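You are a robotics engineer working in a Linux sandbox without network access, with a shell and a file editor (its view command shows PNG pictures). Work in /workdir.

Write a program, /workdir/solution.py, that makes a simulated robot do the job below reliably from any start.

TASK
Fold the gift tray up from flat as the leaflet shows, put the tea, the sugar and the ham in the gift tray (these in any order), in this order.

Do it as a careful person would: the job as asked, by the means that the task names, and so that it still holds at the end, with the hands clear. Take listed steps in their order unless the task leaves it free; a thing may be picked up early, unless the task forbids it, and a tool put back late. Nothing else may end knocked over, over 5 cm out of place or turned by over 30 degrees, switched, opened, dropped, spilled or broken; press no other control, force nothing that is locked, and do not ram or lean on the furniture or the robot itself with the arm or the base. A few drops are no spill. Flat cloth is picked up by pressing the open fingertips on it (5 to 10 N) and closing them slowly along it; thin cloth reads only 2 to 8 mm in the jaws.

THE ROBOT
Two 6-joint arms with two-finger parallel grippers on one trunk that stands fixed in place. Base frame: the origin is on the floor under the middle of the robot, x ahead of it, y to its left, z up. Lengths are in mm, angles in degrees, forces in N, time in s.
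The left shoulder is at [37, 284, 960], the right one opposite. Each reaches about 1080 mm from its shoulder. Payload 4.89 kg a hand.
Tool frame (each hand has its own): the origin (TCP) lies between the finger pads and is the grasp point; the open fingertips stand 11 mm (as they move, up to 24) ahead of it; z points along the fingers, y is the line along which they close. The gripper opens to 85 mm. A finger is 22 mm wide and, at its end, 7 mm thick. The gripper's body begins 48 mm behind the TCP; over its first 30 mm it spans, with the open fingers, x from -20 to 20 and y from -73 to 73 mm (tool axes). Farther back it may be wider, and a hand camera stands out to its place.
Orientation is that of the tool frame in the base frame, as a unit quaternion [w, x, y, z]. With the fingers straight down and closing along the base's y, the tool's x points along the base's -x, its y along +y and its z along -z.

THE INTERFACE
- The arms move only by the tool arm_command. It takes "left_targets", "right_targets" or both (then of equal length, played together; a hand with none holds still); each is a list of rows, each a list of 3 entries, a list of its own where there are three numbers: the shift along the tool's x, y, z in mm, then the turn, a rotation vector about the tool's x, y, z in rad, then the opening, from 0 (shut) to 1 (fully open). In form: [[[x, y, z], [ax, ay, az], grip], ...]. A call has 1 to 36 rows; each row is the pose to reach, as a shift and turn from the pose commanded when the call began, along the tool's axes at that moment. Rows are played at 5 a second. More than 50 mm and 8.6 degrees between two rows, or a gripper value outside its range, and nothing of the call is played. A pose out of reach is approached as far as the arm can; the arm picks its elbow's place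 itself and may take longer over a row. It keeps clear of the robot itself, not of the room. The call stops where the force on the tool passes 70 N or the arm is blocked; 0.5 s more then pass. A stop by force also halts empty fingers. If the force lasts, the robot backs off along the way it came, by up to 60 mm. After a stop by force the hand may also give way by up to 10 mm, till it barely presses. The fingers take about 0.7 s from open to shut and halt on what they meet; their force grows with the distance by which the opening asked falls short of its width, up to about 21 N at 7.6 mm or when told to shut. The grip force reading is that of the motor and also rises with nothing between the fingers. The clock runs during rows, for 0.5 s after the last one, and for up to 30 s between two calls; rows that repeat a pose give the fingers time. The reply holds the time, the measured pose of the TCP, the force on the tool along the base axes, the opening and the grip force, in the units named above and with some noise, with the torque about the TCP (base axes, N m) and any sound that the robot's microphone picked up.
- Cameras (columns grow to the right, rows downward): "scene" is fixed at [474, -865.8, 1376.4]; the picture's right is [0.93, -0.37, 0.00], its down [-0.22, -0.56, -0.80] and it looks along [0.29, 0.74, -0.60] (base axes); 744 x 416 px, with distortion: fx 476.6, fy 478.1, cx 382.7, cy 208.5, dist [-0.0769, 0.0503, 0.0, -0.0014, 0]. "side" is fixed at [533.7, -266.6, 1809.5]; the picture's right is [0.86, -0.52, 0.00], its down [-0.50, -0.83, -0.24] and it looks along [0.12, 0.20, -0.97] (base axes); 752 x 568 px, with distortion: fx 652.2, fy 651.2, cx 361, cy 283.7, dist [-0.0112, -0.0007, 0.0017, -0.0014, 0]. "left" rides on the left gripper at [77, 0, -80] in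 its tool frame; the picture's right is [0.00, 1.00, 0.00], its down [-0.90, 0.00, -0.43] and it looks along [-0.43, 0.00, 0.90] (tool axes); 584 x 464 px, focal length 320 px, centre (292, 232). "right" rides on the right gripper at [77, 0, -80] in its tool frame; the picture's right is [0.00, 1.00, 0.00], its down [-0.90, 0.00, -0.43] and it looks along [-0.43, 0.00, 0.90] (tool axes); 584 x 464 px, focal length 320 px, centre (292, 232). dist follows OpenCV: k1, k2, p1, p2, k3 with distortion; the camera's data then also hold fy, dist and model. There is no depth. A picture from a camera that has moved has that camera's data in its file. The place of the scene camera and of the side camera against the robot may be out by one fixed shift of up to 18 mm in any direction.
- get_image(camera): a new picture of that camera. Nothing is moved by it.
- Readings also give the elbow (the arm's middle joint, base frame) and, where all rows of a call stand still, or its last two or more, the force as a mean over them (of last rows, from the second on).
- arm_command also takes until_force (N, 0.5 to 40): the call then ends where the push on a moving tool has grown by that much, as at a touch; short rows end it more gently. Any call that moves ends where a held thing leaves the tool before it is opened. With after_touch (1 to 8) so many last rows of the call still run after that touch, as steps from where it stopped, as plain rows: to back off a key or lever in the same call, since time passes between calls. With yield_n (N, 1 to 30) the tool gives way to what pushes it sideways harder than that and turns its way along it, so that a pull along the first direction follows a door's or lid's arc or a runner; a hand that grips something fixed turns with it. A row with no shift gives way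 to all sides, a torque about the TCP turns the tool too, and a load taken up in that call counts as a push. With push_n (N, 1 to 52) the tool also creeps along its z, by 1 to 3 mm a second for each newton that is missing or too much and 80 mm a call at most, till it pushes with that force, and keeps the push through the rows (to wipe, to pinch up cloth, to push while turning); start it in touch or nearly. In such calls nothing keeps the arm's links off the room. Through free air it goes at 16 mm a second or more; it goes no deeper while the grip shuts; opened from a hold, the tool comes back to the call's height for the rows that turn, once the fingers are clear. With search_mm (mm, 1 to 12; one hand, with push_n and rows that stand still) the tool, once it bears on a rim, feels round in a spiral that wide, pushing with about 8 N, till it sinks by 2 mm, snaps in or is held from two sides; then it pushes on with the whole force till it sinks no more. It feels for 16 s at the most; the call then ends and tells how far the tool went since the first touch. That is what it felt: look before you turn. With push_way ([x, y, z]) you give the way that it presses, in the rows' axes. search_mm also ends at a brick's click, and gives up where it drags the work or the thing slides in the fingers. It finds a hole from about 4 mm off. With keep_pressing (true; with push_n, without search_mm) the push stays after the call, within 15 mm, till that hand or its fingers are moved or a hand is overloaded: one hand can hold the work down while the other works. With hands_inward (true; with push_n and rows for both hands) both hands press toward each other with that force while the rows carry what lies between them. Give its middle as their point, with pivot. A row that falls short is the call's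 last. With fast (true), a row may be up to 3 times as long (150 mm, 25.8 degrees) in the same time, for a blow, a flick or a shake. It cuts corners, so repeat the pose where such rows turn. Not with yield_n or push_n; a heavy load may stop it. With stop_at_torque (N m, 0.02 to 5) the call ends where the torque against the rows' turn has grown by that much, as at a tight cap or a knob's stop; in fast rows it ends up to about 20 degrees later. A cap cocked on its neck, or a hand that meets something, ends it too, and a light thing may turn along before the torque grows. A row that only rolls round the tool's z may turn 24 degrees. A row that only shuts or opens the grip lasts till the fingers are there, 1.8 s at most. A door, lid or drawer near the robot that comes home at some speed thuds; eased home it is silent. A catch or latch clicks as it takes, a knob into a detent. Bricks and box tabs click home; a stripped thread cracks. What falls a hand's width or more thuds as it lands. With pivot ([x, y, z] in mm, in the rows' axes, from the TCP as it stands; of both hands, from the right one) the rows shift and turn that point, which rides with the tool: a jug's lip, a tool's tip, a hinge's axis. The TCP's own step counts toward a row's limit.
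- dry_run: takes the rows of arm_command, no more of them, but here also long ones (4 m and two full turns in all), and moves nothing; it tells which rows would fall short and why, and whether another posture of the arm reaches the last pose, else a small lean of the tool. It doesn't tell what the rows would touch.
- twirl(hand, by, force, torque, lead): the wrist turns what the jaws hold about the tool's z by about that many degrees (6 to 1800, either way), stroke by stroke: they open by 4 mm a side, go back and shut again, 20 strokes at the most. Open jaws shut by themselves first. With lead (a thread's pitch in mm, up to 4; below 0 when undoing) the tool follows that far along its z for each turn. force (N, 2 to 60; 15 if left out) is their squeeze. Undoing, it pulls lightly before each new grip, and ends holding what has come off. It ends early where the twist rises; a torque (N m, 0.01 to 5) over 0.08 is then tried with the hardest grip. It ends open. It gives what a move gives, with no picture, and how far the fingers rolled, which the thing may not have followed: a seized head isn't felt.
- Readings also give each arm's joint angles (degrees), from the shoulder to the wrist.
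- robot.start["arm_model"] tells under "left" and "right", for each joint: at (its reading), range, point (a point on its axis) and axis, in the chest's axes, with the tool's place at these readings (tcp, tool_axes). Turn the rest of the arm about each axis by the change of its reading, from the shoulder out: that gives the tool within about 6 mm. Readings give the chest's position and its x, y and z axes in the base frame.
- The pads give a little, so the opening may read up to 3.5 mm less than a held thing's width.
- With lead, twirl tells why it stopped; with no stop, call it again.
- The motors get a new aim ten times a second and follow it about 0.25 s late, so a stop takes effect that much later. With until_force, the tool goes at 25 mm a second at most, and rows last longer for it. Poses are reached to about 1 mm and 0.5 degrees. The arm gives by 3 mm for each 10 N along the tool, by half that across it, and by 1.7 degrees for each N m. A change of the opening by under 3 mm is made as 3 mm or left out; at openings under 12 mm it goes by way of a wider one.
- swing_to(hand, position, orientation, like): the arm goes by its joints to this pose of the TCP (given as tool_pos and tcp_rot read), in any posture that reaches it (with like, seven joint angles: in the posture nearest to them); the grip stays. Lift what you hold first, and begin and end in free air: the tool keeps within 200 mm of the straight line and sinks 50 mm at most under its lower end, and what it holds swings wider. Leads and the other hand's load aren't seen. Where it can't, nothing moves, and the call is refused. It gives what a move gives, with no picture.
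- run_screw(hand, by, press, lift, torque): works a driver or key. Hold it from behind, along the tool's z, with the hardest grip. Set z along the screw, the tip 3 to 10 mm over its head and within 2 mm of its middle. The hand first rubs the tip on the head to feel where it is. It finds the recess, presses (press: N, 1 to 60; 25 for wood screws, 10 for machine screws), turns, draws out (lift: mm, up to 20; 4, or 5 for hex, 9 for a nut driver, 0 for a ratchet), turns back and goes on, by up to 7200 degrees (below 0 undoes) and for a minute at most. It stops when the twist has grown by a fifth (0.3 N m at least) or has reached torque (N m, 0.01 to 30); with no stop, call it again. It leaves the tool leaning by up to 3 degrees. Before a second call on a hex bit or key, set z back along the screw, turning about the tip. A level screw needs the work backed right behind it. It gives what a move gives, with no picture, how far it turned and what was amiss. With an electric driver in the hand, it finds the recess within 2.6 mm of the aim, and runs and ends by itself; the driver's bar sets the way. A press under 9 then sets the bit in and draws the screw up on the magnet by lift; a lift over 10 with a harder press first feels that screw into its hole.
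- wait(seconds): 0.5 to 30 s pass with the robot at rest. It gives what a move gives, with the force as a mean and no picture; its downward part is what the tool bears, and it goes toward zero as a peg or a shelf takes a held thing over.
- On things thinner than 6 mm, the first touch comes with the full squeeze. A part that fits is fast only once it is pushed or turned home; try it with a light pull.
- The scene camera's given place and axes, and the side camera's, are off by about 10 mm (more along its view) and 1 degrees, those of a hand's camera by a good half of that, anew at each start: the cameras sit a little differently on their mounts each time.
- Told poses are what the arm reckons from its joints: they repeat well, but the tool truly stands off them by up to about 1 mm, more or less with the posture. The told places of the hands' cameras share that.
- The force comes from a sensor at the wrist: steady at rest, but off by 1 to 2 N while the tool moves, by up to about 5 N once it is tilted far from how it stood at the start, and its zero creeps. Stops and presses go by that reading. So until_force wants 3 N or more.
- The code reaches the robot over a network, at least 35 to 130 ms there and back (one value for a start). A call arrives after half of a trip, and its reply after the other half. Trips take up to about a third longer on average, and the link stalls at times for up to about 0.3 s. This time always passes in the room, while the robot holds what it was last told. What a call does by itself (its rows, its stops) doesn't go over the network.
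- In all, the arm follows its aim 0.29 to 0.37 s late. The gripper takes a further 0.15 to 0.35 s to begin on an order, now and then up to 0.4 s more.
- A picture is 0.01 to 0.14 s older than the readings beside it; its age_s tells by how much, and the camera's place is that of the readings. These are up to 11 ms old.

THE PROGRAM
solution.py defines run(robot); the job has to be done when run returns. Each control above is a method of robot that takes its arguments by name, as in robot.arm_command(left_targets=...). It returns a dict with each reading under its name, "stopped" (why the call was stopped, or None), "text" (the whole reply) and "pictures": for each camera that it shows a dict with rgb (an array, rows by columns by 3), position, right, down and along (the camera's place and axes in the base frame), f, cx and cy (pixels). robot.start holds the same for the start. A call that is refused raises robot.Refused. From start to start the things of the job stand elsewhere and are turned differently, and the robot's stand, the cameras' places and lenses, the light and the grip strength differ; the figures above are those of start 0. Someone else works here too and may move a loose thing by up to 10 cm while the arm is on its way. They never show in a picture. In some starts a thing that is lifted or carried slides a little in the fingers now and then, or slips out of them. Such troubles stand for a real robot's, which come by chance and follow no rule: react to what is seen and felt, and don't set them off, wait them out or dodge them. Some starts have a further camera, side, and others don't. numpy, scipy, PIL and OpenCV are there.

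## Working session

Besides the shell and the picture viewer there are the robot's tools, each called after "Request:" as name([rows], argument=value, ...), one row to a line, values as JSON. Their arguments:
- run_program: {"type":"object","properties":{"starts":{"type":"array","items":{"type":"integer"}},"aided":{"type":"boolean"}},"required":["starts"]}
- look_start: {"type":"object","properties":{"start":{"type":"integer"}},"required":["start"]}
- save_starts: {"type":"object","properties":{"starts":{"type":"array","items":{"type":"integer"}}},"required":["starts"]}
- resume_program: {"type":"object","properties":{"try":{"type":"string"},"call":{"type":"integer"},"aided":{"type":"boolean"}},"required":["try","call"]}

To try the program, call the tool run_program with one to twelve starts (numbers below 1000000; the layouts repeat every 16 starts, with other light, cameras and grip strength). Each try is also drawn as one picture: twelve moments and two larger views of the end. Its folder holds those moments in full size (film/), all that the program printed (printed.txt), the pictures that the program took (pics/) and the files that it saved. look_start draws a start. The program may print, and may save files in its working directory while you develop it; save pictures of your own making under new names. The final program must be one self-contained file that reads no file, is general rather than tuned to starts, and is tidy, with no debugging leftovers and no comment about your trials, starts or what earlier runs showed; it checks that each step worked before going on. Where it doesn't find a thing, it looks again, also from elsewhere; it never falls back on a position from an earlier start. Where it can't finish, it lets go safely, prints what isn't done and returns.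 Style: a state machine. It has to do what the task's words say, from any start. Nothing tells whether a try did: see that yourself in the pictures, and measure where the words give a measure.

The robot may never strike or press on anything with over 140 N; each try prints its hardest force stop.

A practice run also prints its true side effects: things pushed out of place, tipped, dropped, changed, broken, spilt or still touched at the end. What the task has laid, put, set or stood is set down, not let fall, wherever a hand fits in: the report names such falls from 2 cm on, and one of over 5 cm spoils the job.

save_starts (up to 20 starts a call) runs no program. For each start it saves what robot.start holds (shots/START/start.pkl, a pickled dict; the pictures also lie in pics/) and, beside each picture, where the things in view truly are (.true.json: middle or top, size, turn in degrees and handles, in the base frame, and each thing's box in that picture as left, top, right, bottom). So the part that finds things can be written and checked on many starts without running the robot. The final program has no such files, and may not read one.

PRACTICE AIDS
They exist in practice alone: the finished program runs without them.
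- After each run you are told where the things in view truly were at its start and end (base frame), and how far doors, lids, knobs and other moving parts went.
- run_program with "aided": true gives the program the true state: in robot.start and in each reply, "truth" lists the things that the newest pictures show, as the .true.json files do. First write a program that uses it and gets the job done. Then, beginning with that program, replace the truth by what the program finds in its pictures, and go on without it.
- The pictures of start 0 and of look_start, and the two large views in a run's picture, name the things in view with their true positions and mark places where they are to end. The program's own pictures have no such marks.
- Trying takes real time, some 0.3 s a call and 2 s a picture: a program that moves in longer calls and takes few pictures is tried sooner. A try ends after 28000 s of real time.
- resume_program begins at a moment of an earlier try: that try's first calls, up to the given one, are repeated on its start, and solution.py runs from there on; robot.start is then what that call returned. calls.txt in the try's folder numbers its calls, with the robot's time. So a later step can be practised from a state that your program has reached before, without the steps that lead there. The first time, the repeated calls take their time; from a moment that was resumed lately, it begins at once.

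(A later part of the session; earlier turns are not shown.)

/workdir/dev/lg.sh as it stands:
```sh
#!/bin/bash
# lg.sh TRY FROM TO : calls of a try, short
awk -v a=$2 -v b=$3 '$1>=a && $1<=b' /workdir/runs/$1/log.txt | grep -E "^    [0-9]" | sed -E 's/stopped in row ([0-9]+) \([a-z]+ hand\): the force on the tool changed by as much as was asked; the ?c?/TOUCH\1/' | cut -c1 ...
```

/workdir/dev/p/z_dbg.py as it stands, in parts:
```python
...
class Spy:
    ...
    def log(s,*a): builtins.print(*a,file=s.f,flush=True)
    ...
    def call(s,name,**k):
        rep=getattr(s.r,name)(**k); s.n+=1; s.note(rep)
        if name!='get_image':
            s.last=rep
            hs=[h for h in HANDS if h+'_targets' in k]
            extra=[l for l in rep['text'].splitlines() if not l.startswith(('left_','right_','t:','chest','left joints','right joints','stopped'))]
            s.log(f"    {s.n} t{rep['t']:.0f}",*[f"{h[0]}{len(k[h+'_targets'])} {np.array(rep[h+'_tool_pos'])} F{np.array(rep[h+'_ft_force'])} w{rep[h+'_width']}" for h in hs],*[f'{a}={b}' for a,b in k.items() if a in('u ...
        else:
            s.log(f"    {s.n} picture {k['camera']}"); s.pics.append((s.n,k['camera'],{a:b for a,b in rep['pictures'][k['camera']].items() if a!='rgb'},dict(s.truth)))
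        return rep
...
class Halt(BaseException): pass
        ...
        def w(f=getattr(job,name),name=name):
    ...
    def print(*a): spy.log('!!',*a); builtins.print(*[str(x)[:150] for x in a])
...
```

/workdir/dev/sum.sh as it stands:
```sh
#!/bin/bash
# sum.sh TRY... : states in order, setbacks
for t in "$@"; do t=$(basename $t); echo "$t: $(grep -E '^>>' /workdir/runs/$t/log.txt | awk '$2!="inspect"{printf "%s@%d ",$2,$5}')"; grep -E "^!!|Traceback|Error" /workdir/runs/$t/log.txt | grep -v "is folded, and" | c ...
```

Request:
run_program(starts=[16,18,19,20,22,25], aided=true)

```text
start 16: the program ran to its end; ended at 835 s after 385 calls; force stops 0; side effects: none; picture: runs/034_start16/film.png
truly, at the start (base frame, mm): gift tray middle [741.0, -61.0, 741.0], turned -134.0 degrees; tea middle [703.0, 298.0, 750.0], turned -124.0 degrees; gift tray inside top [744.0, -64.0, 743.0], turned -134.0 degrees; sugar middle [787.0, -510.0, 750.0], turned 52.0 degrees; ham middle [892.0, -292.0, 751.0], turned -105.0 degrees; gift tray right inner wall middle [604.0, -203.0, 741.0], turned to 0.0 degrees (shut 90.0, open 0.0); gift tray right back ear middle [715.0, -222.0, 741.0], turned to 0.0 degrees (shut 90.0, open 0.0); gift tray right wall top middle [625.0, -181.0, 741.0], turned to 0.0 degrees (shut 90.0, open 0.0); gift tray right outer wall middle [647.0, -159.0, 741.0], turned to 0.0 degrees (shut 90.0, open 0.0); gift tray front wall middle [674.0, 5.0, 741.0], turned to 0.0 degrees (shut 90.0, open 0.0); gift tray left front ear middle [768.0, 100.0, 741.0], turned to 0.0 degrees (shut 90.0, open 0.0); gift tray right front ear middle [581.0, -93.0, 741.0], turned to 0.0 degrees (shut 90.0, open 0.0); gift tray back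 wall middle [809.0, -126.0, 741.0], turned to 0.0 degrees (shut 90.0, open 0.0); gift tray left outer wall middle [836.0, 37.0, 741.0], turned to 0.0 degrees (shut 90.0, open 0.0); gift tray left wall top middle [857.0, 59.0, 741.0], turned to 0.0 degrees (shut 90.0, open 0.0); gift tray left inner wall middle [878.0, 81.0, 741.0], turned to 0.0 degrees (shut 90.0, open 0.0)
truly, at the end (base frame, mm): gift tray middle [692.0, 0.0, 741.0], turned 90.0 degrees; tea middle [690.0, 39.0, 753.0], turned -178.0 degrees; gift tray inside top [688.0, 0.0, 743.0], turned 90.0 degrees; sugar middle [725.0, -33.0, 753.0], turned 90.0 degrees; ham middle [664.0, -35.0, 754.0], turned -105.0 degrees; gift tray left wall top middle [693.0, -105.0, 796.0], turned to 93.5 degrees (shut 90.0, open 0.0); gift tray right wall top middle [692.0, 106.0, 796.0], turned to 94.7 degrees (shut 90.0, open 0.0); gift tray left back ear middle [656.0, -105.0, 768.0], turned to 89.6 degrees (shut 90.0, open 0.0); gift tray right back ear middle [655.0, 105.0, 768.0], turned to 89.6 degrees (shut 90.0, open 0.0); gift tray left outer wall middle [693.0, -108.0, 769.0], turned to 89.5 degrees (shut 90.0, open 0.0); gift tray right outer wall middle [692.0, 109.0, 769.0], turned to 89.5 degrees (shut 90.0, open 0.0); gift tray left inner wall middle [693.0, -101.0, 769.0], turned to 85.7 degrees (shut 90.0, open 0.0); gift tray right inner wall middle [692.0, 102.0, 769.0], turned to 84.6 degrees (shut 90.0, open 0.0); gift tray right front ear middle [729.0, 106.0, 768.0], turned to 89.6 degrees (shut 90.0, open 0.0); gift tray left front ear middle [730.0, -105.0, 768.0], turned to 89.6 degrees (shut 90.0, open 0.0); gift tray back wall middle [626.0, 0.0, 769.0], turned to 90.0 degrees (shut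 90.0, open 0.0)
truly, parts that move: gift tray right inner wall turns from 90 (shut) to 0 (open) degrees: 0 at the start, 0 to 109 on the way, 84.6 at the end; gift tray right back ear turns from 90 (shut) to 0 (open) degrees: 0 at the start, -65.5 to 160.8 on the way, 89.6 at the end; gift tray right wall top turns from 90 (shut) to 0 (open) degrees: 0 at the start, 0 to 98.8 on the way, 94.7 at the end; gift tray right outer wall turns from 90 (shut) to 0 (open) degrees: 0 at the start, 0 to 90.5 on the way, 89.5 at the end; gift tray front wall turns from 90 (shut) to 0 (open) degrees: 0 at the start, 0 to 154.7 on the way, 89.4 at the end; gift tray left front ear turns from 90 (shut) to 0 (open) degrees: 0 at the start, -58.7 to 153.6 on the way, 89.6 at the end; gift tray right front ear turns from 90 (shut) to 0 (open) degrees: 0 at the start, -58.7 to 145.6 on the way, 89.6 at the end; gift tray back wall turns from 90 (shut) to 0 (open) degrees: 0 at the start, 0 to 156.9 on the way, 90 at the end
Setback at the step 'pack': stopped in row 2 (left hand): the held thing left the tool; the commanded pose is now the measured one
Setback at the step 'pack': stopped in row 16 (right hand): the held thing left the tool; the commanded pose is now the measured one
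The gift tray is folded, and the tea, the sugar and the ham are in it.

start 18: the program ran to its end; ended at 878 s after 365 calls; force stops 1, the hardest at 70 N; side effects: none; picture: runs/034_start18/film.png
truly, at the start (base frame, mm): gift tray middle [803.0, -60.0, 741.0], turned 113.0 degrees; tea middle [761.0, 326.0, 750.0], turned 170.0 degrees; gift tray inside top [799.0, -62.0, 743.0], turned 113.0 degrees; sugar middle [685.0, -358.0, 750.0], turned -177.0 degrees; ham middle [913.0, -384.0, 751.0], turned 45.0 degrees; gift tray left back ear middle [770.0, -220.0, 741.0], turned to 0.0 degrees (shut 90.0, open 0.0); gift tray right back ear middle [665.0, 27.0, 741.0], turned to 0.0 degrees (shut 90.0, open 0.0); gift tray right inner wall middle [726.0, 121.0, 741.0], turned to 0.0 degrees (shut 90.0, open 0.0); gift tray right wall top middle [738.0, 93.0, 741.0], turned to 0.0 degrees (shut 90.0, open 0.0); gift tray back wall middle [716.0, -97.0, 741.0], turned to 0.0 degrees (shut 90.0, open 0.0); gift tray right outer wall middle [750.0, 65.0, 741.0], turned to 0.0 degrees (shut 90.0, open 0.0); gift tray left wall top middle [868.0, -214.0, 741.0], turned to 0.0 degrees (shut 90.0, open 0.0); gift tray left outer wall middle [856.0, -186.0, 741.0], turned to 0.0 degrees (shut 90.0, open 0.0); gift tray left inner wall middle [880.0, -242.0, 741.0], turned to 0.0 degrees (shut 90.0, open 0.0); gift tray right front ear middle [836.0, 100.0, 741.0], turned to 0.0 degrees (shut 90.0, open 0.0)
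truly, at the end (base frame, mm): gift tray middle [697.0, -24.0, 741.0], turned -89.0 degrees; tea middle [761.0, 326.0, 750.0], turned 170.0 degrees; gift tray inside top [701.0, -24.0, 743.0], turned -89.0 degrees; sugar middle [685.0, -358.0, 750.0], turned -177.0 degrees; ham middle [913.0, -384.0, 751.0], turned 45.0 degrees; gift tray right inner wall middle [699.0, -195.0, 804.0], turned to 1.1 degrees (shut 90.0, open 0.0); gift tray left inner wall middle [695.0, 131.0, 786.0], turned to 4.8 degrees (shut 90.0, open 0.0); gift tray right wall top middle [699.0, -174.0, 782.0], turned to 1.0 degrees (shut 90.0, open 0.0); gift tray left wall top middle [695.0, 138.0, 757.0], turned to 86.4 degrees (shut 90.0, open 0.0); gift tray left front ear middle [653.0, 80.0, 773.0], turned to 91.4 degrees (shut 90.0, open 0.0); gift tray right front ear middle [656.0, -130.0, 773.0], turned to 88.8 degrees (shut 90.0, open 0.0); gift tray right outer wall middle [699.0, -152.0, 761.0], turned to 44.3 degrees (shut 90.0, open 0.0); gift tray left outer wall middle [695.0, 112.0, 747.0], turned to 12.4 degrees (shut 90.0, open 0.0); gift tray left back ear middle [739.0, 83.0, 774.0], turned to 88.5 degrees (shut 90.0, open 0.0); gift tray right back ear middle [742.0, -129.0, 774.0], turned to 88.6 degrees (shut 90.0, open 0.0); gift tray front wall middle [625.0, -25.0, 769.0], turned to 78.2 degrees (shut 90.0, open 0.0)
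truly, parts that move: gift tray left back ear turns from 90 (shut) to 0 (open) degrees: 0 at the start, -48.6 to 150.7 on the way, 88.5 at the end; gift tray right back ear turns from 90 (shut) to 0 (open) degrees: 0 at the start, -48.6 to 151.9 on the way, 88.6 at the end; gift tray right inner wall turns from 90 (shut) to 0 (open) degrees: 0 at the start, 0 to 9.9 on the way, 1.1 at the end; gift tray right wall top turns from 90 (shut) to 0 (open) degrees: 0 at the start, 0 to 12.2 on the way, 1 at the end; gift tray back wall turns from 90 (shut) to 0 (open) degrees: 0 at the start, 0 to 151.8 on the way, 76.1 at the end; gift tray right outer wall turns from 90 (shut) to 0 (open) degrees: 0 at the start, 0 to 90.5 on the way, 44.3 at the end; gift tray left wall top turns from 90 (shut) to 0 (open) degrees: 0 at the start, 0 to 139.2 on the way, 86.4 at the end; gift tray left outer wall turns from 90 (shut) to 0 (open) degrees: 0 at the start, 0 to 90.5 on the way, 12.4 at the end
Setback at the step 'roll': stopped in row 24 (right hand): the force on the tool passed its limit at 70 N (the readings are from after the stop); the
Setback at the step 'roll': the end wall hasn't stayed rolled
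Setback at the step 'roll': the end wall hasn't stayed rolled
Setback at the step 'roll': the end wall hasn't stayed rolled
Setback at the step 'roll': the end wall hasn't stayed rolled
Giving up at the step 'roll'.
Not done: the gift tray isn't fully folded.
Not done: the tea isn't in the gift tray.
Not done: the ham isn't in the gift tray.
Not done: the sugar isn't in the gift tray.

start 19: the program ran to its end; ended at 722 s after 336 calls; force stops 0; side effects: none; picture: runs/034_start19/film.png
truly, at the start (base frame, mm): gift tray middle [566.0, 41.0, 741.0], turned 59.0 degrees; tea middle [522.0, 345.0, 750.0], turned 43.0 degrees; gift tray inside top [563.0, 43.0, 743.0], turned 59.0 degrees; sugar middle [721.0, -347.0, 750.0], turned -138.0 degrees; ham middle [604.0, -303.0, 751.0], turned -123.0 degrees; gift tray right back ear middle [557.0, 204.0, 741.0], turned to 0.0 degrees (shut 90.0, open 0.0); gift tray right outer wall middle [637.0, 157.0, 741.0], turned to 0.0 degrees (shut 90.0, open 0.0); gift tray right wall top middle [653.0, 183.0, 741.0], turned to 0.0 degrees (shut 90.0, open 0.0); gift tray right inner wall middle [669.0, 209.0, 741.0], turned to 0.0 degrees (shut 90.0, open 0.0); gift tray back wall middle [486.0, 90.0, 741.0], turned to 0.0 degrees (shut 90.0, open 0.0); gift tray right front ear middle [716.0, 107.0, 741.0], turned to 0.0 degrees (shut 90.0, open 0.0); gift tray front wall middle [647.0, -8.0, 741.0], turned to 0.0 degrees (shut 90.0, open 0.0); gift tray left back ear middle [417.0, -26.0, 741.0], turned to 0.0 degrees (shut 90.0, open 0.0); gift tray left outer wall middle [495.0, -76.0, 741.0], turned to 0.0 degrees (shut 90.0, open 0.0); gift tray left front ear middle [575.0, -123.0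, 741.0], turned to 0.0 degrees (shut 90.0, open 0.0); gift tray left inner wall middle [464.0, -128.0, 741.0], turned to 0.0 degrees (shut 90.0, open 0.0)
truly, at the end (base frame, mm): gift tray middle [545.0, 3.0, 741.0], turned -90.0 degrees; tea middle [546.0, 41.0, 753.0], turned 0.0 degrees; gift tray inside top [549.0, 3.0, 743.0], turned -90.0 degrees; sugar middle [575.0, -33.0, 753.0], turned -91.0 degrees; ham middle [514.0, -34.0, 754.0], turned -124.0 degrees; gift tray left wall top middle [545.0, 108.0, 796.0], turned to 94.4 degrees (shut 90.0, open 0.0); gift tray right wall top middle [544.0, -102.0, 796.0], turned to 93.7 degrees (shut 90.0, open 0.0); gift tray left front ear middle [508.0, 108.0, 768.0], turned to 89.6 degrees (shut 90.0, open 0.0); gift tray left outer wall middle [545.0, 112.0, 769.0], turned to 89.5 degrees (shut 90.0, open 0.0); gift tray right outer wall middle [544.0, -105.0, 769.0], turned to 89.5 degrees (shut 90.0, open 0.0); gift tray right front ear middle [507.0, -102.0, 768.0], turned to 89.6 degrees (shut 90.0, open 0.0); gift tray left inner wall middle [545.0, 105.0, 769.0], turned to 84.8 degrees (shut 90.0, open 0.0); gift tray right inner wall middle [544.0, -98.0, 769.0], turned to 85.5 degrees (shut 90.0, open 0.0); gift tray left back ear middle [583.0, 108.0, 768.0], turned to 89.6 degrees (shut 90.0, open 0.0); gift tray right back ear middle [581.0, -102.0, 768.0], turned to 89.6 degrees (shut 90.0, open 0.0); gift tray front wall middle [478.0, 4.0, 769.0], turned to 89.6 degrees (shut 90.0, open 0.0)
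truly, parts that move: gift tray right back ear turns from 90 (shut) to 0 (open) degrees: 0 at the start, -49.2 to 150.7 on the way, 89.6 at the end; gift tray right outer wall turns from 90 (shut) to 0 (open) degrees: 0 at the start, 0 to 90.5 on the way, 89.5 at the end; gift tray right wall top turns from 90 (shut) to 0 (open) degrees: 0 at the start, 0 to 99.1 on the way, 93.7 at the end; gift tray right inner wall turns from 90 (shut) to 0 (open) degrees: 0 at the start, 0 to 108.7 on the way, 85.5 at the end; gift tray back wall turns from 90 (shut) to 0 (open) degrees: 0 at the start, 0 to 152 on the way, 89.4 at the end; gift tray right front ear turns from 90 (shut) to 0 (open) degrees: 0 at the start, -56.7 to 152.6 on the way, 89.6 at the end; gift tray front wall turns from 90 (shut) to 0 (open) degrees: 0 at the start, 0 to 154.2 on the way, 89.6 at the end; gift tray left back ear turns from 90 (shut) to 0 (open) degrees: 0 at the start, -49.2 to 150.5 on the way, 89.6 at the end
The gift tray is folded, and the tea, the sugar and the ham are in it.

start 20: the program ran to its end; ended at 1058 s after 538 calls; force stops 6, the hardest at 75 N; side effects: none; picture: runs/034_start20/film.png
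truly, at the start (base frame, mm): gift tray middle [665.0, -2.0, 741.0], turned 91.0 degrees; tea middle [719.0, 278.0, 750.0], turned -90.0 degrees; gift tray inside top [661.0, -2.0, 743.0], turned 91.0 degrees; sugar middle [486.0, -193.0, 750.0], turned 22.0 degrees; ham middle [564.0, -348.0, 751.0], turned -120.0 degrees; gift tray right back ear middle [570.0, 131.0, 741.0], turned to 0.0 degrees (shut 90.0, open 0.0); gift tray right outer wall middle [663.0, 134.0, 741.0], turned to 0.0 degrees (shut 90.0, open 0.0); gift tray right wall top middle [663.0, 165.0, 741.0], turned to 0.0 degrees (shut 90.0, open 0.0); gift tray right inner wall middle [662.0, 195.0, 741.0], turned to 0.0 degrees (shut 90.0, open 0.0); gift tray left inner wall middle [667.0, -199.0, 741.0], turned to 0.0 degrees (shut 90.0, open 0.0); gift tray left back ear middle [574.0, -138.0, 741.0], turned to 0.0 degrees (shut 90.0, open 0.0); gift tray back wall middle [570.0, -3.0, 741.0], turned to 0.0 degrees (shut 90.0, open 0.0); gift tray left wall top middle [667.0, -169.0, 741.0], turned to 0.0 degrees (shut 90.0, open 0.0); gift tray right front ear middle [756.0, 134.0, 741.0], turned to 0.0 degrees (shut 90.0, open 0.0); gift tray left outer wall middle [666.0, -138.0, 741.0], turned to 0.0 degrees (shut 90.0, open 0.0); gift tray front wall middle [759.0, -1.0, 741.0], turned to 0.0 degrees (shut 90.0, open 0.0)
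truly, at the end (base frame, mm): gift tray middle [553.0, -10.0, 741.0], turned -88.0 degrees; tea middle [719.0, 278.0, 750.0], turned -90.0 degrees; gift tray inside top [557.0, -10.0, 743.0], turned -88.0 degrees; sugar middle [692.0, -315.0, 750.0], turned 22.0 degrees; ham middle [564.0, -348.0, 751.0], turned -120.0 degrees; gift tray right inner wall middle [559.0, -182.0, 804.0], turned to 0.8 degrees (shut 90.0, open 0.0); gift tray right wall top middle [558.0, -161.0, 782.0], turned to 0.7 degrees (shut 90.0, open 0.0); gift tray left wall top middle [548.0, 137.0, 780.0], turned to 86.1 degrees (shut 90.0, open 0.0); gift tray left inner wall middle [548.0, 117.0, 803.0], turned to 5.1 degrees (shut 90.0, open 0.0); gift tray right outer wall middle [558.0, -138.0, 761.0], turned to 44.1 degrees (shut 90.0, open 0.0); gift tray left outer wall middle [548.0, 119.0, 760.0], turned to 41.0 degrees (shut 90.0, open 0.0); gift tray right front ear middle [519.0, -118.0, 769.0], turned to 87.4 degrees (shut 90.0, open 0.0); gift tray left front ear middle [512.0, 94.0, 769.0], turned to 89.4 degrees (shut 90.0, open 0.0); gift tray right back ear middle [594.0, -115.0, 768.0], turned to 87.7 degrees (shut 90.0, open 0.0); gift tray left back ear middle [586.0, 96.0, 768.0], turned to 88.8 degrees (shut 90.0, open 0.0); gift tray front wall middle [486.0, -13.0, 769.0], turned to 88.5 degrees (shut 90.0, open 0.0)
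truly, parts that move: gift tray right back ear turns from 90 (shut) to 0 (open) degrees: 0 at the start, -59.4 to 154.7 on the way, 87.7 at the end; gift tray right outer wall turns from 90 (shut) to 0 (open) degrees: 0 at the start, 0 to 90.5 on the way, 44.1 at the end; gift tray right wall top turns from 90 (shut) to 0 (open) degrees: 0 at the start, 0 to 12.1 on the way, 0.7 at the end; gift tray right inner wall turns from 90 (shut) to 0 (open) degrees: 0 at the start, 0 to 10.2 on the way, 0.8 at the end; gift tray left inner wall turns from 90 (shut) to 0 (open) degrees: 0 at the start, -28.5 to 83.1 on the way, 5.1 at the end; gift tray left back ear turns from 90 (shut) to 0 (open) degrees: 0 at the start, -59.4 to 151.6 on the way, 88.8 at the end; gift tray back wall turns from 90 (shut) to 0 (open) degrees: 0 at the start, 0 to 155 on the way, 89.1 at the end; gift tray left wall top turns from 90 (shut) to 0 (open) degrees: 0 at the start, 0 to 136.4 on the way, 86.1 at the end
Setback at the step 'roll': stopped in row 14 (right hand): the force on the tool passed its limit at 70 N (the readings are from after the stop); the
Setback at the step 'inspect': the tray isn't to be seen
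Setback at the step 'inspect': the tray isn't to be seen
Setback at the step 'roll': stopped in row 7 (left hand): the force on the tool passed its limit at 74 N (the readings are from after the stop); the c
Setback at the step 'roll': stopped in row 7 (left hand): the force on the tool passed its limit at 75 N (the readings are from after the stop); the c
Setback at the step 'roll': stopped in row 7 (left hand): the force on the tool passed its limit at 74 N (the readings are from after the stop); the c
Setback at the step 'roll': stopped in row 7 (left hand): the force on the tool passed its limit at 75 N (the readings are from after the stop); the c
Setback at the step 'roll': stopped in row 8 (left hand): the force on the tool passed its limit at 75 N (the readings are from after the stop); the c
Giving up at the step 'roll'.
Not done: the gift tray isn't fully folded.
Not done: the tea isn't in the gift tray.
Not done: the ham isn't in the gift tray.
Not done: the sugar isn't in the gift tray.

start 22: the program ran to its end; ended at 762 s after 355 calls; force stops 0; side effects: none; picture: runs/034_start22/film.png
truly, at the start (base frame, mm): gift tray middle [827.0, -89.0, 741.0], turned -108.0 degrees; tea middle [711.0, 207.0, 750.0], turned -121.0 degrees; gift tray inside top [830.0, -91.0, 743.0], turned -108.0 degrees; sugar middle [819.0, -440.0, 750.0], turned 140.0 degrees; ham middle [951.0, -384.0, 751.0], turned -62.0 degrees; gift tray left front ear middle [780.0, 67.0, 741.0], turned to 0.0 degrees (shut 90.0, open 0.0); gift tray front wall middle [737.0, -60.0, 741.0], turned to 0.0 degrees (shut 90.0, open 0.0); gift tray left wall top middle [878.0, 70.0, 741.0], turned to 0.0 degrees (shut 90.0, open 0.0); gift tray left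 outer wall middle [868.0, 40.0, 741.0], turned to 0.0 degrees (shut 90.0, open 0.0); gift tray left inner wall middle [887.0, 98.0, 741.0], turned to 0.0 degrees (shut 90.0, open 0.0); gift tray right front ear middle [697.0, -189.0, 741.0], turned to 0.0 degrees (shut 90.0, open 0.0); gift tray right inner wall middle [766.0, -277.0, 741.0], turned to 0.0 degrees (shut 90.0, open 0.0); gift tray right wall top middle [775.0, -248.0, 741.0], turned to 0.0 degrees (shut 90.0, open 0.0); gift tray left back ear middle [956.0, 10.0, 741.0], turned to 0.0 degrees (shut 90.0, open 0.0); gift tray right outer wall middle [785.0, -219.0, 741.0], turned to 0.0 degrees (shut 90.0, open 0.0); gift tray back wall middle [916.0, -118.0, 741.0], turned to 0.0 degrees (shut 90.0, open 0.0)
truly, at the end (base frame, mm): gift tray middle [695.0, -1.0, 741.0], turned 90.0 degrees; tea middle [694.0, 38.0, 753.0], turned -179.0 degrees; gift tray inside top [691.0, -1.0, 743.0], turned 90.0 degrees; sugar middle [725.0, -35.0, 753.0], turned 89.0 degrees; ham middle [672.0, -36.0, 754.0], turned -61.0 degrees; gift tray right wall top middle [696.0, 104.0, 796.0], turned to 94.3 degrees (shut 90.0, open 0.0); gift tray left wall top middle [694.0, -106.0, 796.0], turned to 93.7 degrees (shut 90.0, open 0.0); gift tray right back ear middle [659.0, 105.0, 768.0], turned to 89.6 degrees (shut 90.0, open 0.0); gift tray left back ear middle [658.0, -106.0, 768.0], turned to 89.6 degrees (shut 90.0, open 0.0); gift tray right outer wall middle [696.0, 108.0, 769.0], turned to 89.5 degrees (shut 90.0, open 0.0); gift tray left outer wall middle [694.0, -109.0, 769.0], turned to 89.5 degrees (shut 90.0, open 0.0); gift tray right inner wall middle [696.0, 101.0, 769.0], turned to 85.0 degrees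 (shut 90.0, open 0.0); gift tray left inner wall middle [694.0, -102.0, 769.0], turned to 85.6 degrees (shut 90.0, open 0.0); gift tray right front ear middle [733.0, 104.0, 768.0], turned to 89.6 degrees (shut 90.0, open 0.0); gift tray left front ear middle [732.0, -106.0, 768.0], turned to 89.6 degrees (shut 90.0, open 0.0); gift tray back wall middle [628.0, 0.0, 769.0], turned to 89.8 degrees (shut 90.0, open 0.0)
truly, parts that move: gift tray left front ear turns from 90 (shut) to 0 (open) degrees: 0 at the start, -56.3 to 151.5 on the way, 89.6 at the end; gift tray front wall turns from 90 (shut) to 0 (open) degrees: 0 at the start, 0 to 154 on the way, 89.4 at the end; gift tray left wall top turns from 90 (shut) to 0 (open) degrees: 0 at the start, 0 to 99.8 on the way, 93.7 at the end; gift tray left outer wall turns from 90 (shut) to 0 (open) degrees: 0 at the start, 0 to 90.5 on the way, 89.5 at the end; gift tray left inner wall turns from 90 (shut) to 0 (open) degrees: 0 at the start, 0 to 109 on the way, 85.6 at the end; gift tray right front ear turns from 90 (shut) to 0 (open) degrees: 0 at the start, -56.3 to 151.7 on the way, 89.6 at the end; gift tray right inner wall turns from 90 (shut) to 0 (open) degrees: 0 at the start, 0 to 108.5 on the way, 85 at the end; gift tray right wall top turns from 90 (shut) to 0 (open) degrees: 0 at the start, 0 to 99.6 on the way, 94.3 at the end
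The gift tray is folded, and the tea, the sugar and the ham are in it.

start 25: the program ran to its end; ended at 908 s after 400 calls; force stops 1, the hardest at 70 N; side effects: none; picture: runs/034_start25/film.png
truly, at the start (base frame, mm): gift tray middle [739.0, 50.0, 741.0], turned -50.0 degrees; tea middle [860.0, 376.0, 750.0], turned -16.0 degrees; gift tray inside top [742.0, 52.0, 743.0], turned -50.0 degrees; sugar middle [714.0, -182.0, 750.0], turned -87.0 degrees; ham middle [811.0, -196.0, 751.0], turned -54.0 degrees; gift tray left inner wall middle [611.0, 200.0, 741.0], turned to 0.0 degrees (shut 90.0, open 0.0); gift tray left wall top middle [631.0, 177.0, 741.0], turned to 0.0 degrees (shut 90.0, open 0.0); gift tray right front ear middle [756.0, -113.0, 741.0], turned to 0.0 degrees (shut 90.0, open 0.0); gift tray left outer wall middle [651.0, 153.0, 741.0], turned to 0.0 degrees (shut 90.0, open 0.0); gift tray front wall middle [668.0, -11.0, 741.0], turned to 0.0 degrees (shut 90.0, open 0.0); gift tray left front ear middle [581.0, 92.0, 741.0], turned to 0.0 degrees (shut 90.0, open 0.0); gift tray left back ear middle [723.0, 212.0, 741.0], turned to 0.0 degrees (shut 90.0, open 0.0); gift tray right outer wall middle [827.0, -54.0, 741.0], turned to 0.0 degrees (shut 90.0, open 0.0); gift tray right wall top middle [847.0, -77.0, 741.0], turned to 0.0 degrees (shut 90.0, open 0.0); gift tray right inner wall middle [867.0, -101.0, 741.0], turned to 0.0 degrees (shut 90.0, open 0.0); gift tray back wall middle [811.0, 111.0, 741.0], turned to 0.0 degrees (shut 90.0, open 0.0)
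truly, at the end (base frame, mm): gift tray middle [699.0, 37.0, 741.0], turned 91.0 degrees; tea middle [860.0, 376.0, 750.0], turned -16.0 degrees; gift tray inside top [695.0, 37.0, 743.0], turned 91.0 degrees; sugar middle [704.0, -255.0, 750.0], turned -87.0 degrees; ham middle [811.0, -196.0, 751.0], turned -54.0 degrees; gift tray left inner wall middle [701.0, -134.0, 805.0], turned to 1.1 degrees (shut 90.0, open 0.0); gift tray left wall top middle [701.0, -113.0, 783.0], turned to 1.1 degrees (shut 90.0, open 0.0); gift tray right inner wall middle [698.0, 180.0, 786.0], turned to 17.6 degrees (shut 90.0, open 0.0); gift tray right wall top middle [698.0, 197.0, 761.0], turned to 91.1 degrees (shut 90.0, open 0.0); gift tray left back ear middle [659.0, -68.0, 772.0], turned to 90.2 degrees (shut 90.0, open 0.0); gift tray right back ear middle [657.0, 140.0, 772.0], turned to 92.1 degrees (shut 90.0, open 0.0); gift tray left outer wall middle [701.0, -91.0, 761.0], turned to 44.5 degrees (shut 90.0, open 0.0); gift tray right outer wall middle [698.0, 172.0, 750.0], turned to 17.5 degrees (shut 90.0, open 0.0); gift tray right front ear middle [741.0, 145.0, 773.0], turned to 85.7 degrees (shut 90.0, open 0.0); gift tray left front ear middle [743.0, -68.0, 773.0], turned to 88.9 degrees (shut 90.0, open 0.0); gift tray back wall middle [629.0, 36.0, 769.0], turned to 80.8 degrees (shut 90.0, open 0.0)
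truly, parts that move: gift tray left inner wall turns from 90 (shut) to 0 (open) degrees: 0 at the start, 0 to 10.4 on the way, 1.1 at the end; gift tray left wall top turns from 90 (shut) to 0 (open) degrees: 0 at the start, 0 to 12.7 on the way, 1.1 at the end; gift tray right front ear turns from 90 (shut) to 0 (open) degrees: 0 at the start, -60.3 to 146.3 on the way, 85.7 at the end; gift tray left outer wall turns from 90 (shut) to 0 (open) degrees: 0 at the start, 0 to 90.5 on the way, 44.5 at the end; gift tray front wall turns from 90 (shut) to 0 (open) degrees: 0 at the start, 0 to 155.2 on the way, 78.5 at the end; gift tray left front ear turns from 90 (shut) to 0 (open) degrees: 0 at the start, -60.3 to 152.4 on the way, 88.9 at the end; gift tray left back ear turns from 90 (shut) to 0 (open) degrees: 0 at the start, -63.1 to 153.8 on the way, 90.2 at the end; gift tray right outer wall turns from 90 (shut) to 0 (open) degrees: 0 at the start, 0 to 90.5 on the way, 17.5 at the end
Setback at the step 'slide': stopped in row 10 (left hand): the force on the tool passed its limit at 70 N (the readings are from after the stop); the
Setback at the step 'roll': stopped in row 3 (left hand): the held thing left the tool; the commanded pose is now the measured one
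Setback at the step 'roll': the end wall hasn't stayed rolled
Setback at the step 'roll': the end wall hasn't stayed rolled
Setback at the step 'roll': the end wall hasn't stayed rolled
Setback at the step 'roll': the end wall hasn't stayed rolled
Giving up at the step 'roll'.
Not done: the gift tray isn't fully folded.
Not done: the tea isn't in the gift tray.
Not done: the ham isn't in the gift tray.
Not done: the sugar isn't in the gift tray.
```

```bash
cd /workdir; dev/sum.sh runs/034_* | grep -v "^!!"; for t in 18 20 25; do n=$(grep -m1 "^>> roll" runs/034_start$t/log.txt | grep -oE "[0-9]+"); echo "-- $t"; dev/lg.sh 034_start$t $((n+4)) $((n+17)) 400 | sed -E 's/stopped in row/S/; s/\(the readings.*the ?c?//; s/the force on the tool passed its limit//; s/ until_force=| push_n=/ f/' | cut -c1-200; done
```

```text
034_start16: survey@0 calibrate@6 slide@42 slide@57 clear@70 long_wall@77 carry@96 long_wall@104 ears@124 ears@146 carry@167 outer_wall@177 carry@192 outer_wall@203 carry@220 roll@228 roll@252 pack@279 pack@295 pack@317 pack@338 pack@357 
034_start18: survey@0 calibrate@6 slide@48 slide@63 long_wall@76 carry@97 long_wall@105 ears@126 ears@147 carry@170 outer_wall@178 carry@194 outer_wall@204 carry@222 roll@230 roll@255 roll@280 roll@300 roll@321 roll@343 
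034_start19: survey@0 calibrate@6 slide@46 slide@60 long_wall@73 carry@93 long_wall@102 ears@121 ears@143 carry@167 outer_wall@176 carry@192 outer_wall@203 carry@220 roll@229 roll@254 pack@278 pack@295 pack@315 
034_start20: survey@0 calibrate@6 clear@41 slide@55 slide@69 long_wall@84 carry@106 long_wall@115 ears@137 ears@160 carry@181 outer_wall@189 carry@205 outer_wall@213 carry@228 roll@236 carry@427 roll@436 roll@455 roll@472 carry@491 roll@500 roll@519 
034_start22: survey@0 calibrate@6 clear@47 slide@65 slide@82 long_wall@95 carry@114 long_wall@124 ears@143 ears@165 carry@186 outer_wall@195 carry@211 outer_wall@219 carry@237 roll@246 roll@270 pack@296 pack@318 pack@337 
034_start25: survey@0 calibrate@6 clear@46 slide@63 slide@78 slide@91 long_wall@104 carry@127 long_wall@136 ears@160 ears@182 carry@202 outer_wall@210 carry@227 outer_wall@235 carry@253 roll@261 roll@286 roll@309 roll@330 roll@353 roll@376 
-- 18
    234 t535 l8 [714.   85.  941.8] F[-0.2 -0.2 -0.5] w0.0  w 90 90 |l e 88 92 o 45 1 1 |r e 89 89 o 46 1 1 | 691 1 741 -90.0 
    235 t537 l1 [717.1  84.6 939.7] F[-0.2  0.  -1. ] w0.0  w 90 90 |l e 88 92 o 45 1 1 |r e 89 89 o 46 1 1 | 691 1 741 -90.0 
    236 picture left
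    237 t539 l7 [691.5 269.8 810.8] F[ 0.3 -0.6 -0.2] w70.0  w 90 90 |l e 88 92 o 45 1 1 |r e 89 89 o 46 1 1 | 691 1 741 -90.0 
    238 t544 l18 [691.  154.7 857.4] F[ 0.3  0.7 -0.6] w70.0  w 90 90 |l e 90 92 o 89 4 3 |r e 89 89 o 46 1 1 | 691 1 741 -90.0 
    239 t547 l14 [691.4 100.4 819.7] F[0.  1.2 1.8] w70.8  w 90 90 |l e 90 92 o 90 69 13 |r e 89 89 o 46 1 1 | 691 1 741 -90.0 
    240 t551 l16 [691.4  94.3 797.4] F[ 0.3 -1.7  3.2] w40.0  w 90 90 |l e 90 91 o 90 99 26 |r e 89 89 o 46 1 1 | 691 1 741 -90.0 
    241 t558  w 90 90 |l e 90 90 o 90 99 26 |r e 89 89 o 46 1 1 | 691 2 741 -90.0 
    242 t563 l24 [691.6 104.  784.2] F[-1.8  0.9  9.4] w17.2  w 90 90 |l e 90 90 o 89 80 88 |r e 89 89 o 46 1 1 | 691 2 741 -90.0 
    243 t566 l2 [691.6 103.8 784.1] F[ 0.1 -1.   0.2] w25.2  w 90 90 |l e 90 90 o 88 80 81 |r e 89 89 o 46 1 1 | 691 2 741 -90.0 
    244 t568 l4 [691.  104.3 843.8] F[ 0.2 -0.2 -0.9] w25.2  w 90 90 |l e 88 89 o 52 58 48 |r e 89 89 o 46 1 1 | 691 2 741 -90.0 
    245 t569 l1 [691.5 101.8 842. ] F[-0.1  0.  -0.2] w0.0  w 90 90 |l e 88 89 o 52 58 48 |r e 89 89 o 46 1 1 | 691 2 741 -90.0 
    246 t572 l10 [691.5 101.9 821.8] F[ 0.8 -0.3  1.2] w0.0 f4.0 TOUCH10 w 90 90 |l e 88 89 o 50 66 54 |r e 89 89 o 46 1 1 | 691 2 741 -90.0 
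    247 t574 l6 [691.2 101.3 820.6] F[-4.5  1.8 22. ] w0.0 f22  w 90 90 |l e 91 91 o 52 59 62 |r e 89 89 o 46 1 1 | 692 2 741 -90.0 
-- 20
    240 t540 r4 [552.4 -55.5 766.1] F[-6.1 -1.7 24.6] w0.0 f25  w 90 90 |l e 89 89 o 46 1 1 |r e 90 89 o 46 1 1 | 543 -1 741 -90.0 
    241 t543 l7 [572.2  86.1 940.2] F[ 0.1 -0.1  0.2] w0.0  w 90 90 |l e 89 89 o 46 1 1 |r e 90 89 o 46 1 1 | 543 -1 741 -90.0 
    242 t545 l1 [570.4  85.  939.1] F[-0.1 -0.1 -0.2] w0.0  w 90 90 |l e 89 89 o 46 1 1 |r e 90 89 o 46 1 1 | 543 -1 741 -90.0 
    243 picture left
    244 t547 l7 [542.3 270.  810.8] F[ 0.  -0.2  0.2] w70.8  w 90 90 |l e 89 89 o 46 1 1 |r e 90 89 o 46 1 1 | 543 -1 741 -90.0 
    245 t552 l18 [543.2 154.  856.9] F[ 0.4  0.9 -0.6] w70.4  w 90 90 |l e 90 90 o 89 4 3 |r e 90 89 o 46 1 1 | 543 -1 741 -90.0 
    246 t555 l14 [543.8 100.  819.4] F[0.9 0.7 2.1] w71.3  w 90 90 |l e 90 90 o 90 70 12 |r e 90 89 o 46 1 1 | 543 -1 741 -90.0 
    247 t559 l16 [544.3  94.2 795.5] F[ 0.8 -0.9  4.2] w40.5  w 90 90 |l e 90 90 o 90 100 30 |r e 90 89 o 46 1 1 | 544 -1 741 -90.0 
    248 t566  w 90 90 |l e 90 90 o 90 100 30 |r e 90 89 o 46 1 1 | 544 -1 741 -90.0 
    249 t569 l24 [544.  101.7 782.6] F[-0.1  1.3  1.2] w18.7 S 14 (right hand):  at 70 N (the readin stops so far: 1, the hardest at 70 N w 90 90 |l e 90 90 o 89 83 83 |r e 90 89 o 46 1 1 | 544 0 741 
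    250 t571 l2 [544.4 100.3 782. ] F[-0.7 -1.4  0.1] w27.9  stops so far: 1, the hardest at 70 N w 90 90 |l e 90 90 o 88 85 70 |r e 90 89 o 46 1 1 | 544 2 741 -90.0 
    251 t573 l6 [544.6 100.9 897.6] F[ 0.  -0.2 -0.5] w28.8 r6 [552.6 -55.2 897.1] F[-0.7  0.3 -0.2] w0.0  stops so far: 1, the hardest at 70 N w 90 90 |l e 89 90 o 87 81 64 |r e 90 89 o 44 1 1 | 545 
    252 t575 l8 [500.3 338.7 953.3] F[-0.2 -0.3 -0.6] w18.0 r8 [ 499.2 -340.4  953.2] F[-0.7  0.5  0.3] w0.0  stops so far: 1, the hardest at 70 N w 90 90 |l e 90 90 o 89 90 73 |r e 89 89 o 44 1 1 | 5
    253 t576 l1 [500.9 340.  953. ] F[-0.1 -0.3 -0.5] w18.0  stops so far: 1, the hardest at 70 N w 90 90 |l e 90 90 o 89 90 73 |r e 89 89 o 44 1 1 | 500 253 871 -91.0 19
-- 25
    265 t555 r4 [706.7   3.9 766.6] F[-6.9 -3.  24.6] w0.0 f25  stops so far: 1, the hardest at 70 N w 89 90 |l e 91 90 o 46 1 1 |r e 93 86 o 45 1 1 | 697 57 741 89.0 
    266 t557 l8 [724.3 143.4 941.2] F[-0.5  0.6  0.2] w0.0  stops so far: 1, the hardest at 70 N w 89 90 |l e 91 90 o 46 1 1 |r e 93 86 o 45 1 1 | 697 57 741 89.0 
    267 picture left
    268 t560 l7 [699.  328.2 811.7] F[-0.4 -0.2  0. ] w70.4  stops so far: 1, the hardest at 70 N w 89 90 |l e 91 90 o 46 1 1 |r e 93 86 o 45 1 1 | 697 57 741 89.0 
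    269 t564 l18 [698.9 213.5 858.7] F[ 0.   0.9 -0.2] w70.4  stops so far: 1, the hardest at 70 N w 89 89 |l e 91 90 o 46 1 1 |r e 93 90 o 88 4 3 | 697 57 741 90.0 
    270 t568 l14 [698.8 158.2 821. ] F[0.1 1.6 2.3] w71.5  stops so far: 1, the hardest at 70 N w 89 89 |l e 91 90 o 46 1 1 |r e 93 90 o 90 67 12 | 697 57 741 90.0 
    271 t572 l16 [699.3 152.7 797.9] F[ 0.5 -0.2  4.1] w40.3  stops so far: 1, the hardest at 70 N w 89 89 |l e 91 90 o 46 1 1 |r e 92 90 o 90 100 27 | 697 57 741 90.0 
    272 t578  stops so far: 1, the hardest at 70 N w 89 89 |l e 91 90 o 46 1 1 |r e 90 90 o 90 100 27 | 697 57 741 90.0 
    273 t584 l24 [698.8 162.  783.8] F[-3.6 -0.9  9.8] w17.3  stops so far: 1, the hardest at 70 N w 89 89 |l e 91 90 o 46 1 1 |r e 90 90 o 89 80 88 | 697 59 741 90.0 
    274 t586 l2 [699.1 162.5 784. ] F[-0.2 -2.2 -0.5] w25.3  stops so far: 1, the hardest at 70 N w 89 89 |l e 91 90 o 46 1 1 |r e 90 90 o 88 74 87 | 697 59 741 90.0 
    275 t588 l4 [698.7 162.9 844.3] F[-0.3  0.1 -0.8] w25.3  stops so far: 1, the hardest at 70 N w 89 89 |l e 91 90 o 46 1 1 |r e 89 87 o 52 59 50 | 697 59 741 90.0 
    276 t590 l1 [698.7 160.4 843.6] F[-0.4  0.  -0.4] w0.0  stops so far: 1, the hardest at 70 N w 89 89 |l e 91 90 o 46 1 1 |r e 89 87 o 52 59 50 | 697 59 741 90.0 
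    277 t593 l10 [698.2 159.8 823. ] F[-1.   0.6  1.3] w0.0 f4.0 TOUCH10 stops so far: 1, the hardest at 70 N w 89 89 |l e 91 90 o 46 1 1 |r e 89 87 o 51 65 55 | 697 59 741 90.0 
    278 t594 l6 [699.1 159.5 821.8] F[-7.4  0.7 22.8] w0.0 f22  stops so far: 1, the hardest at 70 N w 89 89 |l e 91 90 o 46 1 1 |r e 90 88 o 52 58 63 | 697 59 741 90.0 
```

```bash
cd /workdir; sed -i "s/'left joints','right joints','stopped'/'left joints','right joints','stopped','stops so far'/" dev/p/z_dbg.py
cat > dev/rolls.sh <<'E'
#!/bin/bash
# rolls.sh TRY.. : key numbers of every roll
for t in "$@"; do t=$(basename $t); python3 - $t <<'P'
import sys,re
t=sys.argv[1]; L=open(f'/workdir/runs/{t}/log.txt').read().splitlines()
cnt=0
for i,l in enumerate(L):
    if l.startswith('>> roll') and cnt<2:
        cnt+=1; seg=[]
        for m in L[i+1:]:
            if m.startswith('>>'): break
            seg.append(m)
        k=max(j for j,m in enumerate(seg) if 'picture' in m) if any('picture' in m for m in seg) else 0
        out=[]
        for m in seg[k+3:k+9]:
            a=re.search(r'\|l e (\S+) (\S+) o (\S+) (\S+) (\S+) \|r e (\S+) (\S+) o (\S+) (\S+) (\S+) \| (\S+) (\S+)',m)
            f=re.search(r'(\d+\.?\d*) *\] F\[([^\]]*)\] w(\S+)',m)
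            if a: out.append((a.groups(),f.groups() if f else None))
        if not out: continue
        s=0 if abs(int(out[0][0][3])-int(L[i-1].split('|l')[1].split()[5]))>20 else 5
        print(t[4:],' '.join(f"[{'/'.join(g[s+2:s+5])}"+(f" z{float(f[0]):.0f} F{float(f[1].split()[2]):.0f} w{float(f[2]):.0f}" if f else '')+']' for g,f in out),'ears',out[0][0][s:s+2],'dy',int(out[-1][0][11])-int(out[0][0][11]))
P
done
E
chmod +x dev/rolls.sh; dev/rolls.sh runs/034_* runs/031_* runs/028_start8
```

```text
start16 [90/67/13 z821 F2 w72] [89/99/26 z798 F4 w41] [89/99/27] [90/71/109 z784 F8 w9] [90/78/101 z784 F-0 w25] [90/79/100 z844 F-0 w25] ears ('95', '90') dy 0
start16 [90/67/13 z821 F2 w71] [90/99/27 z797 F4 w41] [90/99/27] [90/70/110 z784 F11 w9] [90/79/100 z784 F-0 w25] [90/80/100 z844 F0 w25] ears ('90', '90') dy 0
start18 [90/69/13 z820 F2 w71] [90/99/26 z797 F3 w40] [90/99/26] [89/80/88 z784 F9 w17] [88/80/81 z784 F0 w25] [52/58/48 z844 F-1 w25] ears ('90', '92') dy 1
start18 [46/1/1 z820 F-0 w70] [46/1/1 z810 F33 w44] [46/1/1] [45/1/1 z802 F3 w24] [44/1/1 z801 F-0 w34] ears ('89', '89') dy -24
start19 [90/69/12 z820 F3 w71] [89/99/28 z796 F5 w41] [90/99/28] [90/70/110 z785 F13 w9] [90/78/101 z784 F1 w25] [90/79/100 z843 F0 w25] ears ('90', '91') dy 0
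start19 [90/67/13 z822 F1 w70] [89/99/27 z798 F3 w40] [90/99/27] [90/71/109 z786 F11 w9] [90/78/101 z786 F-0 w26] [90/79/100 z844 F-0 w26] ears ('90', '90') dy 0
start20 [90/70/12 z819 F2 w71] [90/100/30 z796 F4 w40] [90/100/30] [89/83/83 z783 F1 w19] [88/85/70 z782 F0 w28] ears ('90', '90') dy 3
start20 [45/1/1 z819 F0 w71] [45/1/1 z810 F37 w44] [45/1/1] [45/1/1 z808 F2 w26] [45/1/1 z809 F1 w35] ears ('88', '88') dy -11
start22 [90/69/12 z820 F2 w71] [90/100/30 z796 F3 w40] [90/100/31] [90/72/108 z785 F10 w9] [90/79/100 z784 F-0 w25] [90/80/100 z844 F-1 w25] ears ('90', '90') dy 2
start22 [90/68/12 z820 F3 w71] [90/100/26 z796 F5 w41] [90/100/27] [90/71/109 z784 F9 w9] [90/79/100 z784 F0 w25] [90/80/99 z844 F-0 w25] ears ('90', '90') dy -1
start25 [90/67/12 z821 F2 w72] [90/100/27 z798 F4 w40] [90/100/27] [89/80/88 z784 F10 w17] [88/74/87 z784 F-0 w25] [52/59/50 z844 F-1 w25] ears ('93', '90') dy 2
start25 [52/58/50 z820 F0 w70] [54/131/-25 z810 F32 w45] [53/134/-28] [13/145/-23 z795 F5 w22] [-0/156/-26 z787 F18 w21] [-0/150/-4 z782 F10 w29] ears ('91', '87') dy -22
start12 [46/1/1 z857 F-0 w70] [46/1/1 z820 F2 w70] [46/1/1 z796 F4 w40] [46/1/1] [46/1/1 z782 F0 w26] [46/1/1 z784 F8 w9] ears ('89', '90') dy 0
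start12 [90/68/13 z821 F2 w70] [89/99/29 z797 F4 w40] [89/99/29] [90/70/110 z785 F10 w9] [90/78/101 z785 F0 w25] [90/79/100 z844 F-0 w25] ears ('90', '90') dy 0
start15 [90/70/12 z820 F2 w71] [89/99/29 z797 F3 w40] [89/99/29] [90/72/108 z785 F11 w9] [90/79/100 z785 F0 w25] [90/80/99 z844 F0 w25] ears ('91', '90') dy 1
start15 [90/68/13 z821 F2 w71] [88/99/28 z797 F4 w40] [88/99/29] [90/72/108 z785 F8 w9] [90/78/101 z785 F-0 w25] [90/79/100 z845 F-0 w25] ears ('90', '90') dy 0
start8 [88/4/3 z858 F0 w71] [90/68/12 z820 F2 w71] [90/99/29 z797 F4 w41] [90/99/30] [90/72/109 z785 F12 w10] [90/79/100 z785 F1 w25] ears ('90', '90') dy 1
start8 [90/95/84 z858 F1 w70] [90/95/84 z820 F3 w71] [90/95/84 z797 F4 w41] [90/95/84] [89/95/84 z784 F10 w10] [89/95/84 z783 F0 w25] ears ('90', '90') dy 0
```

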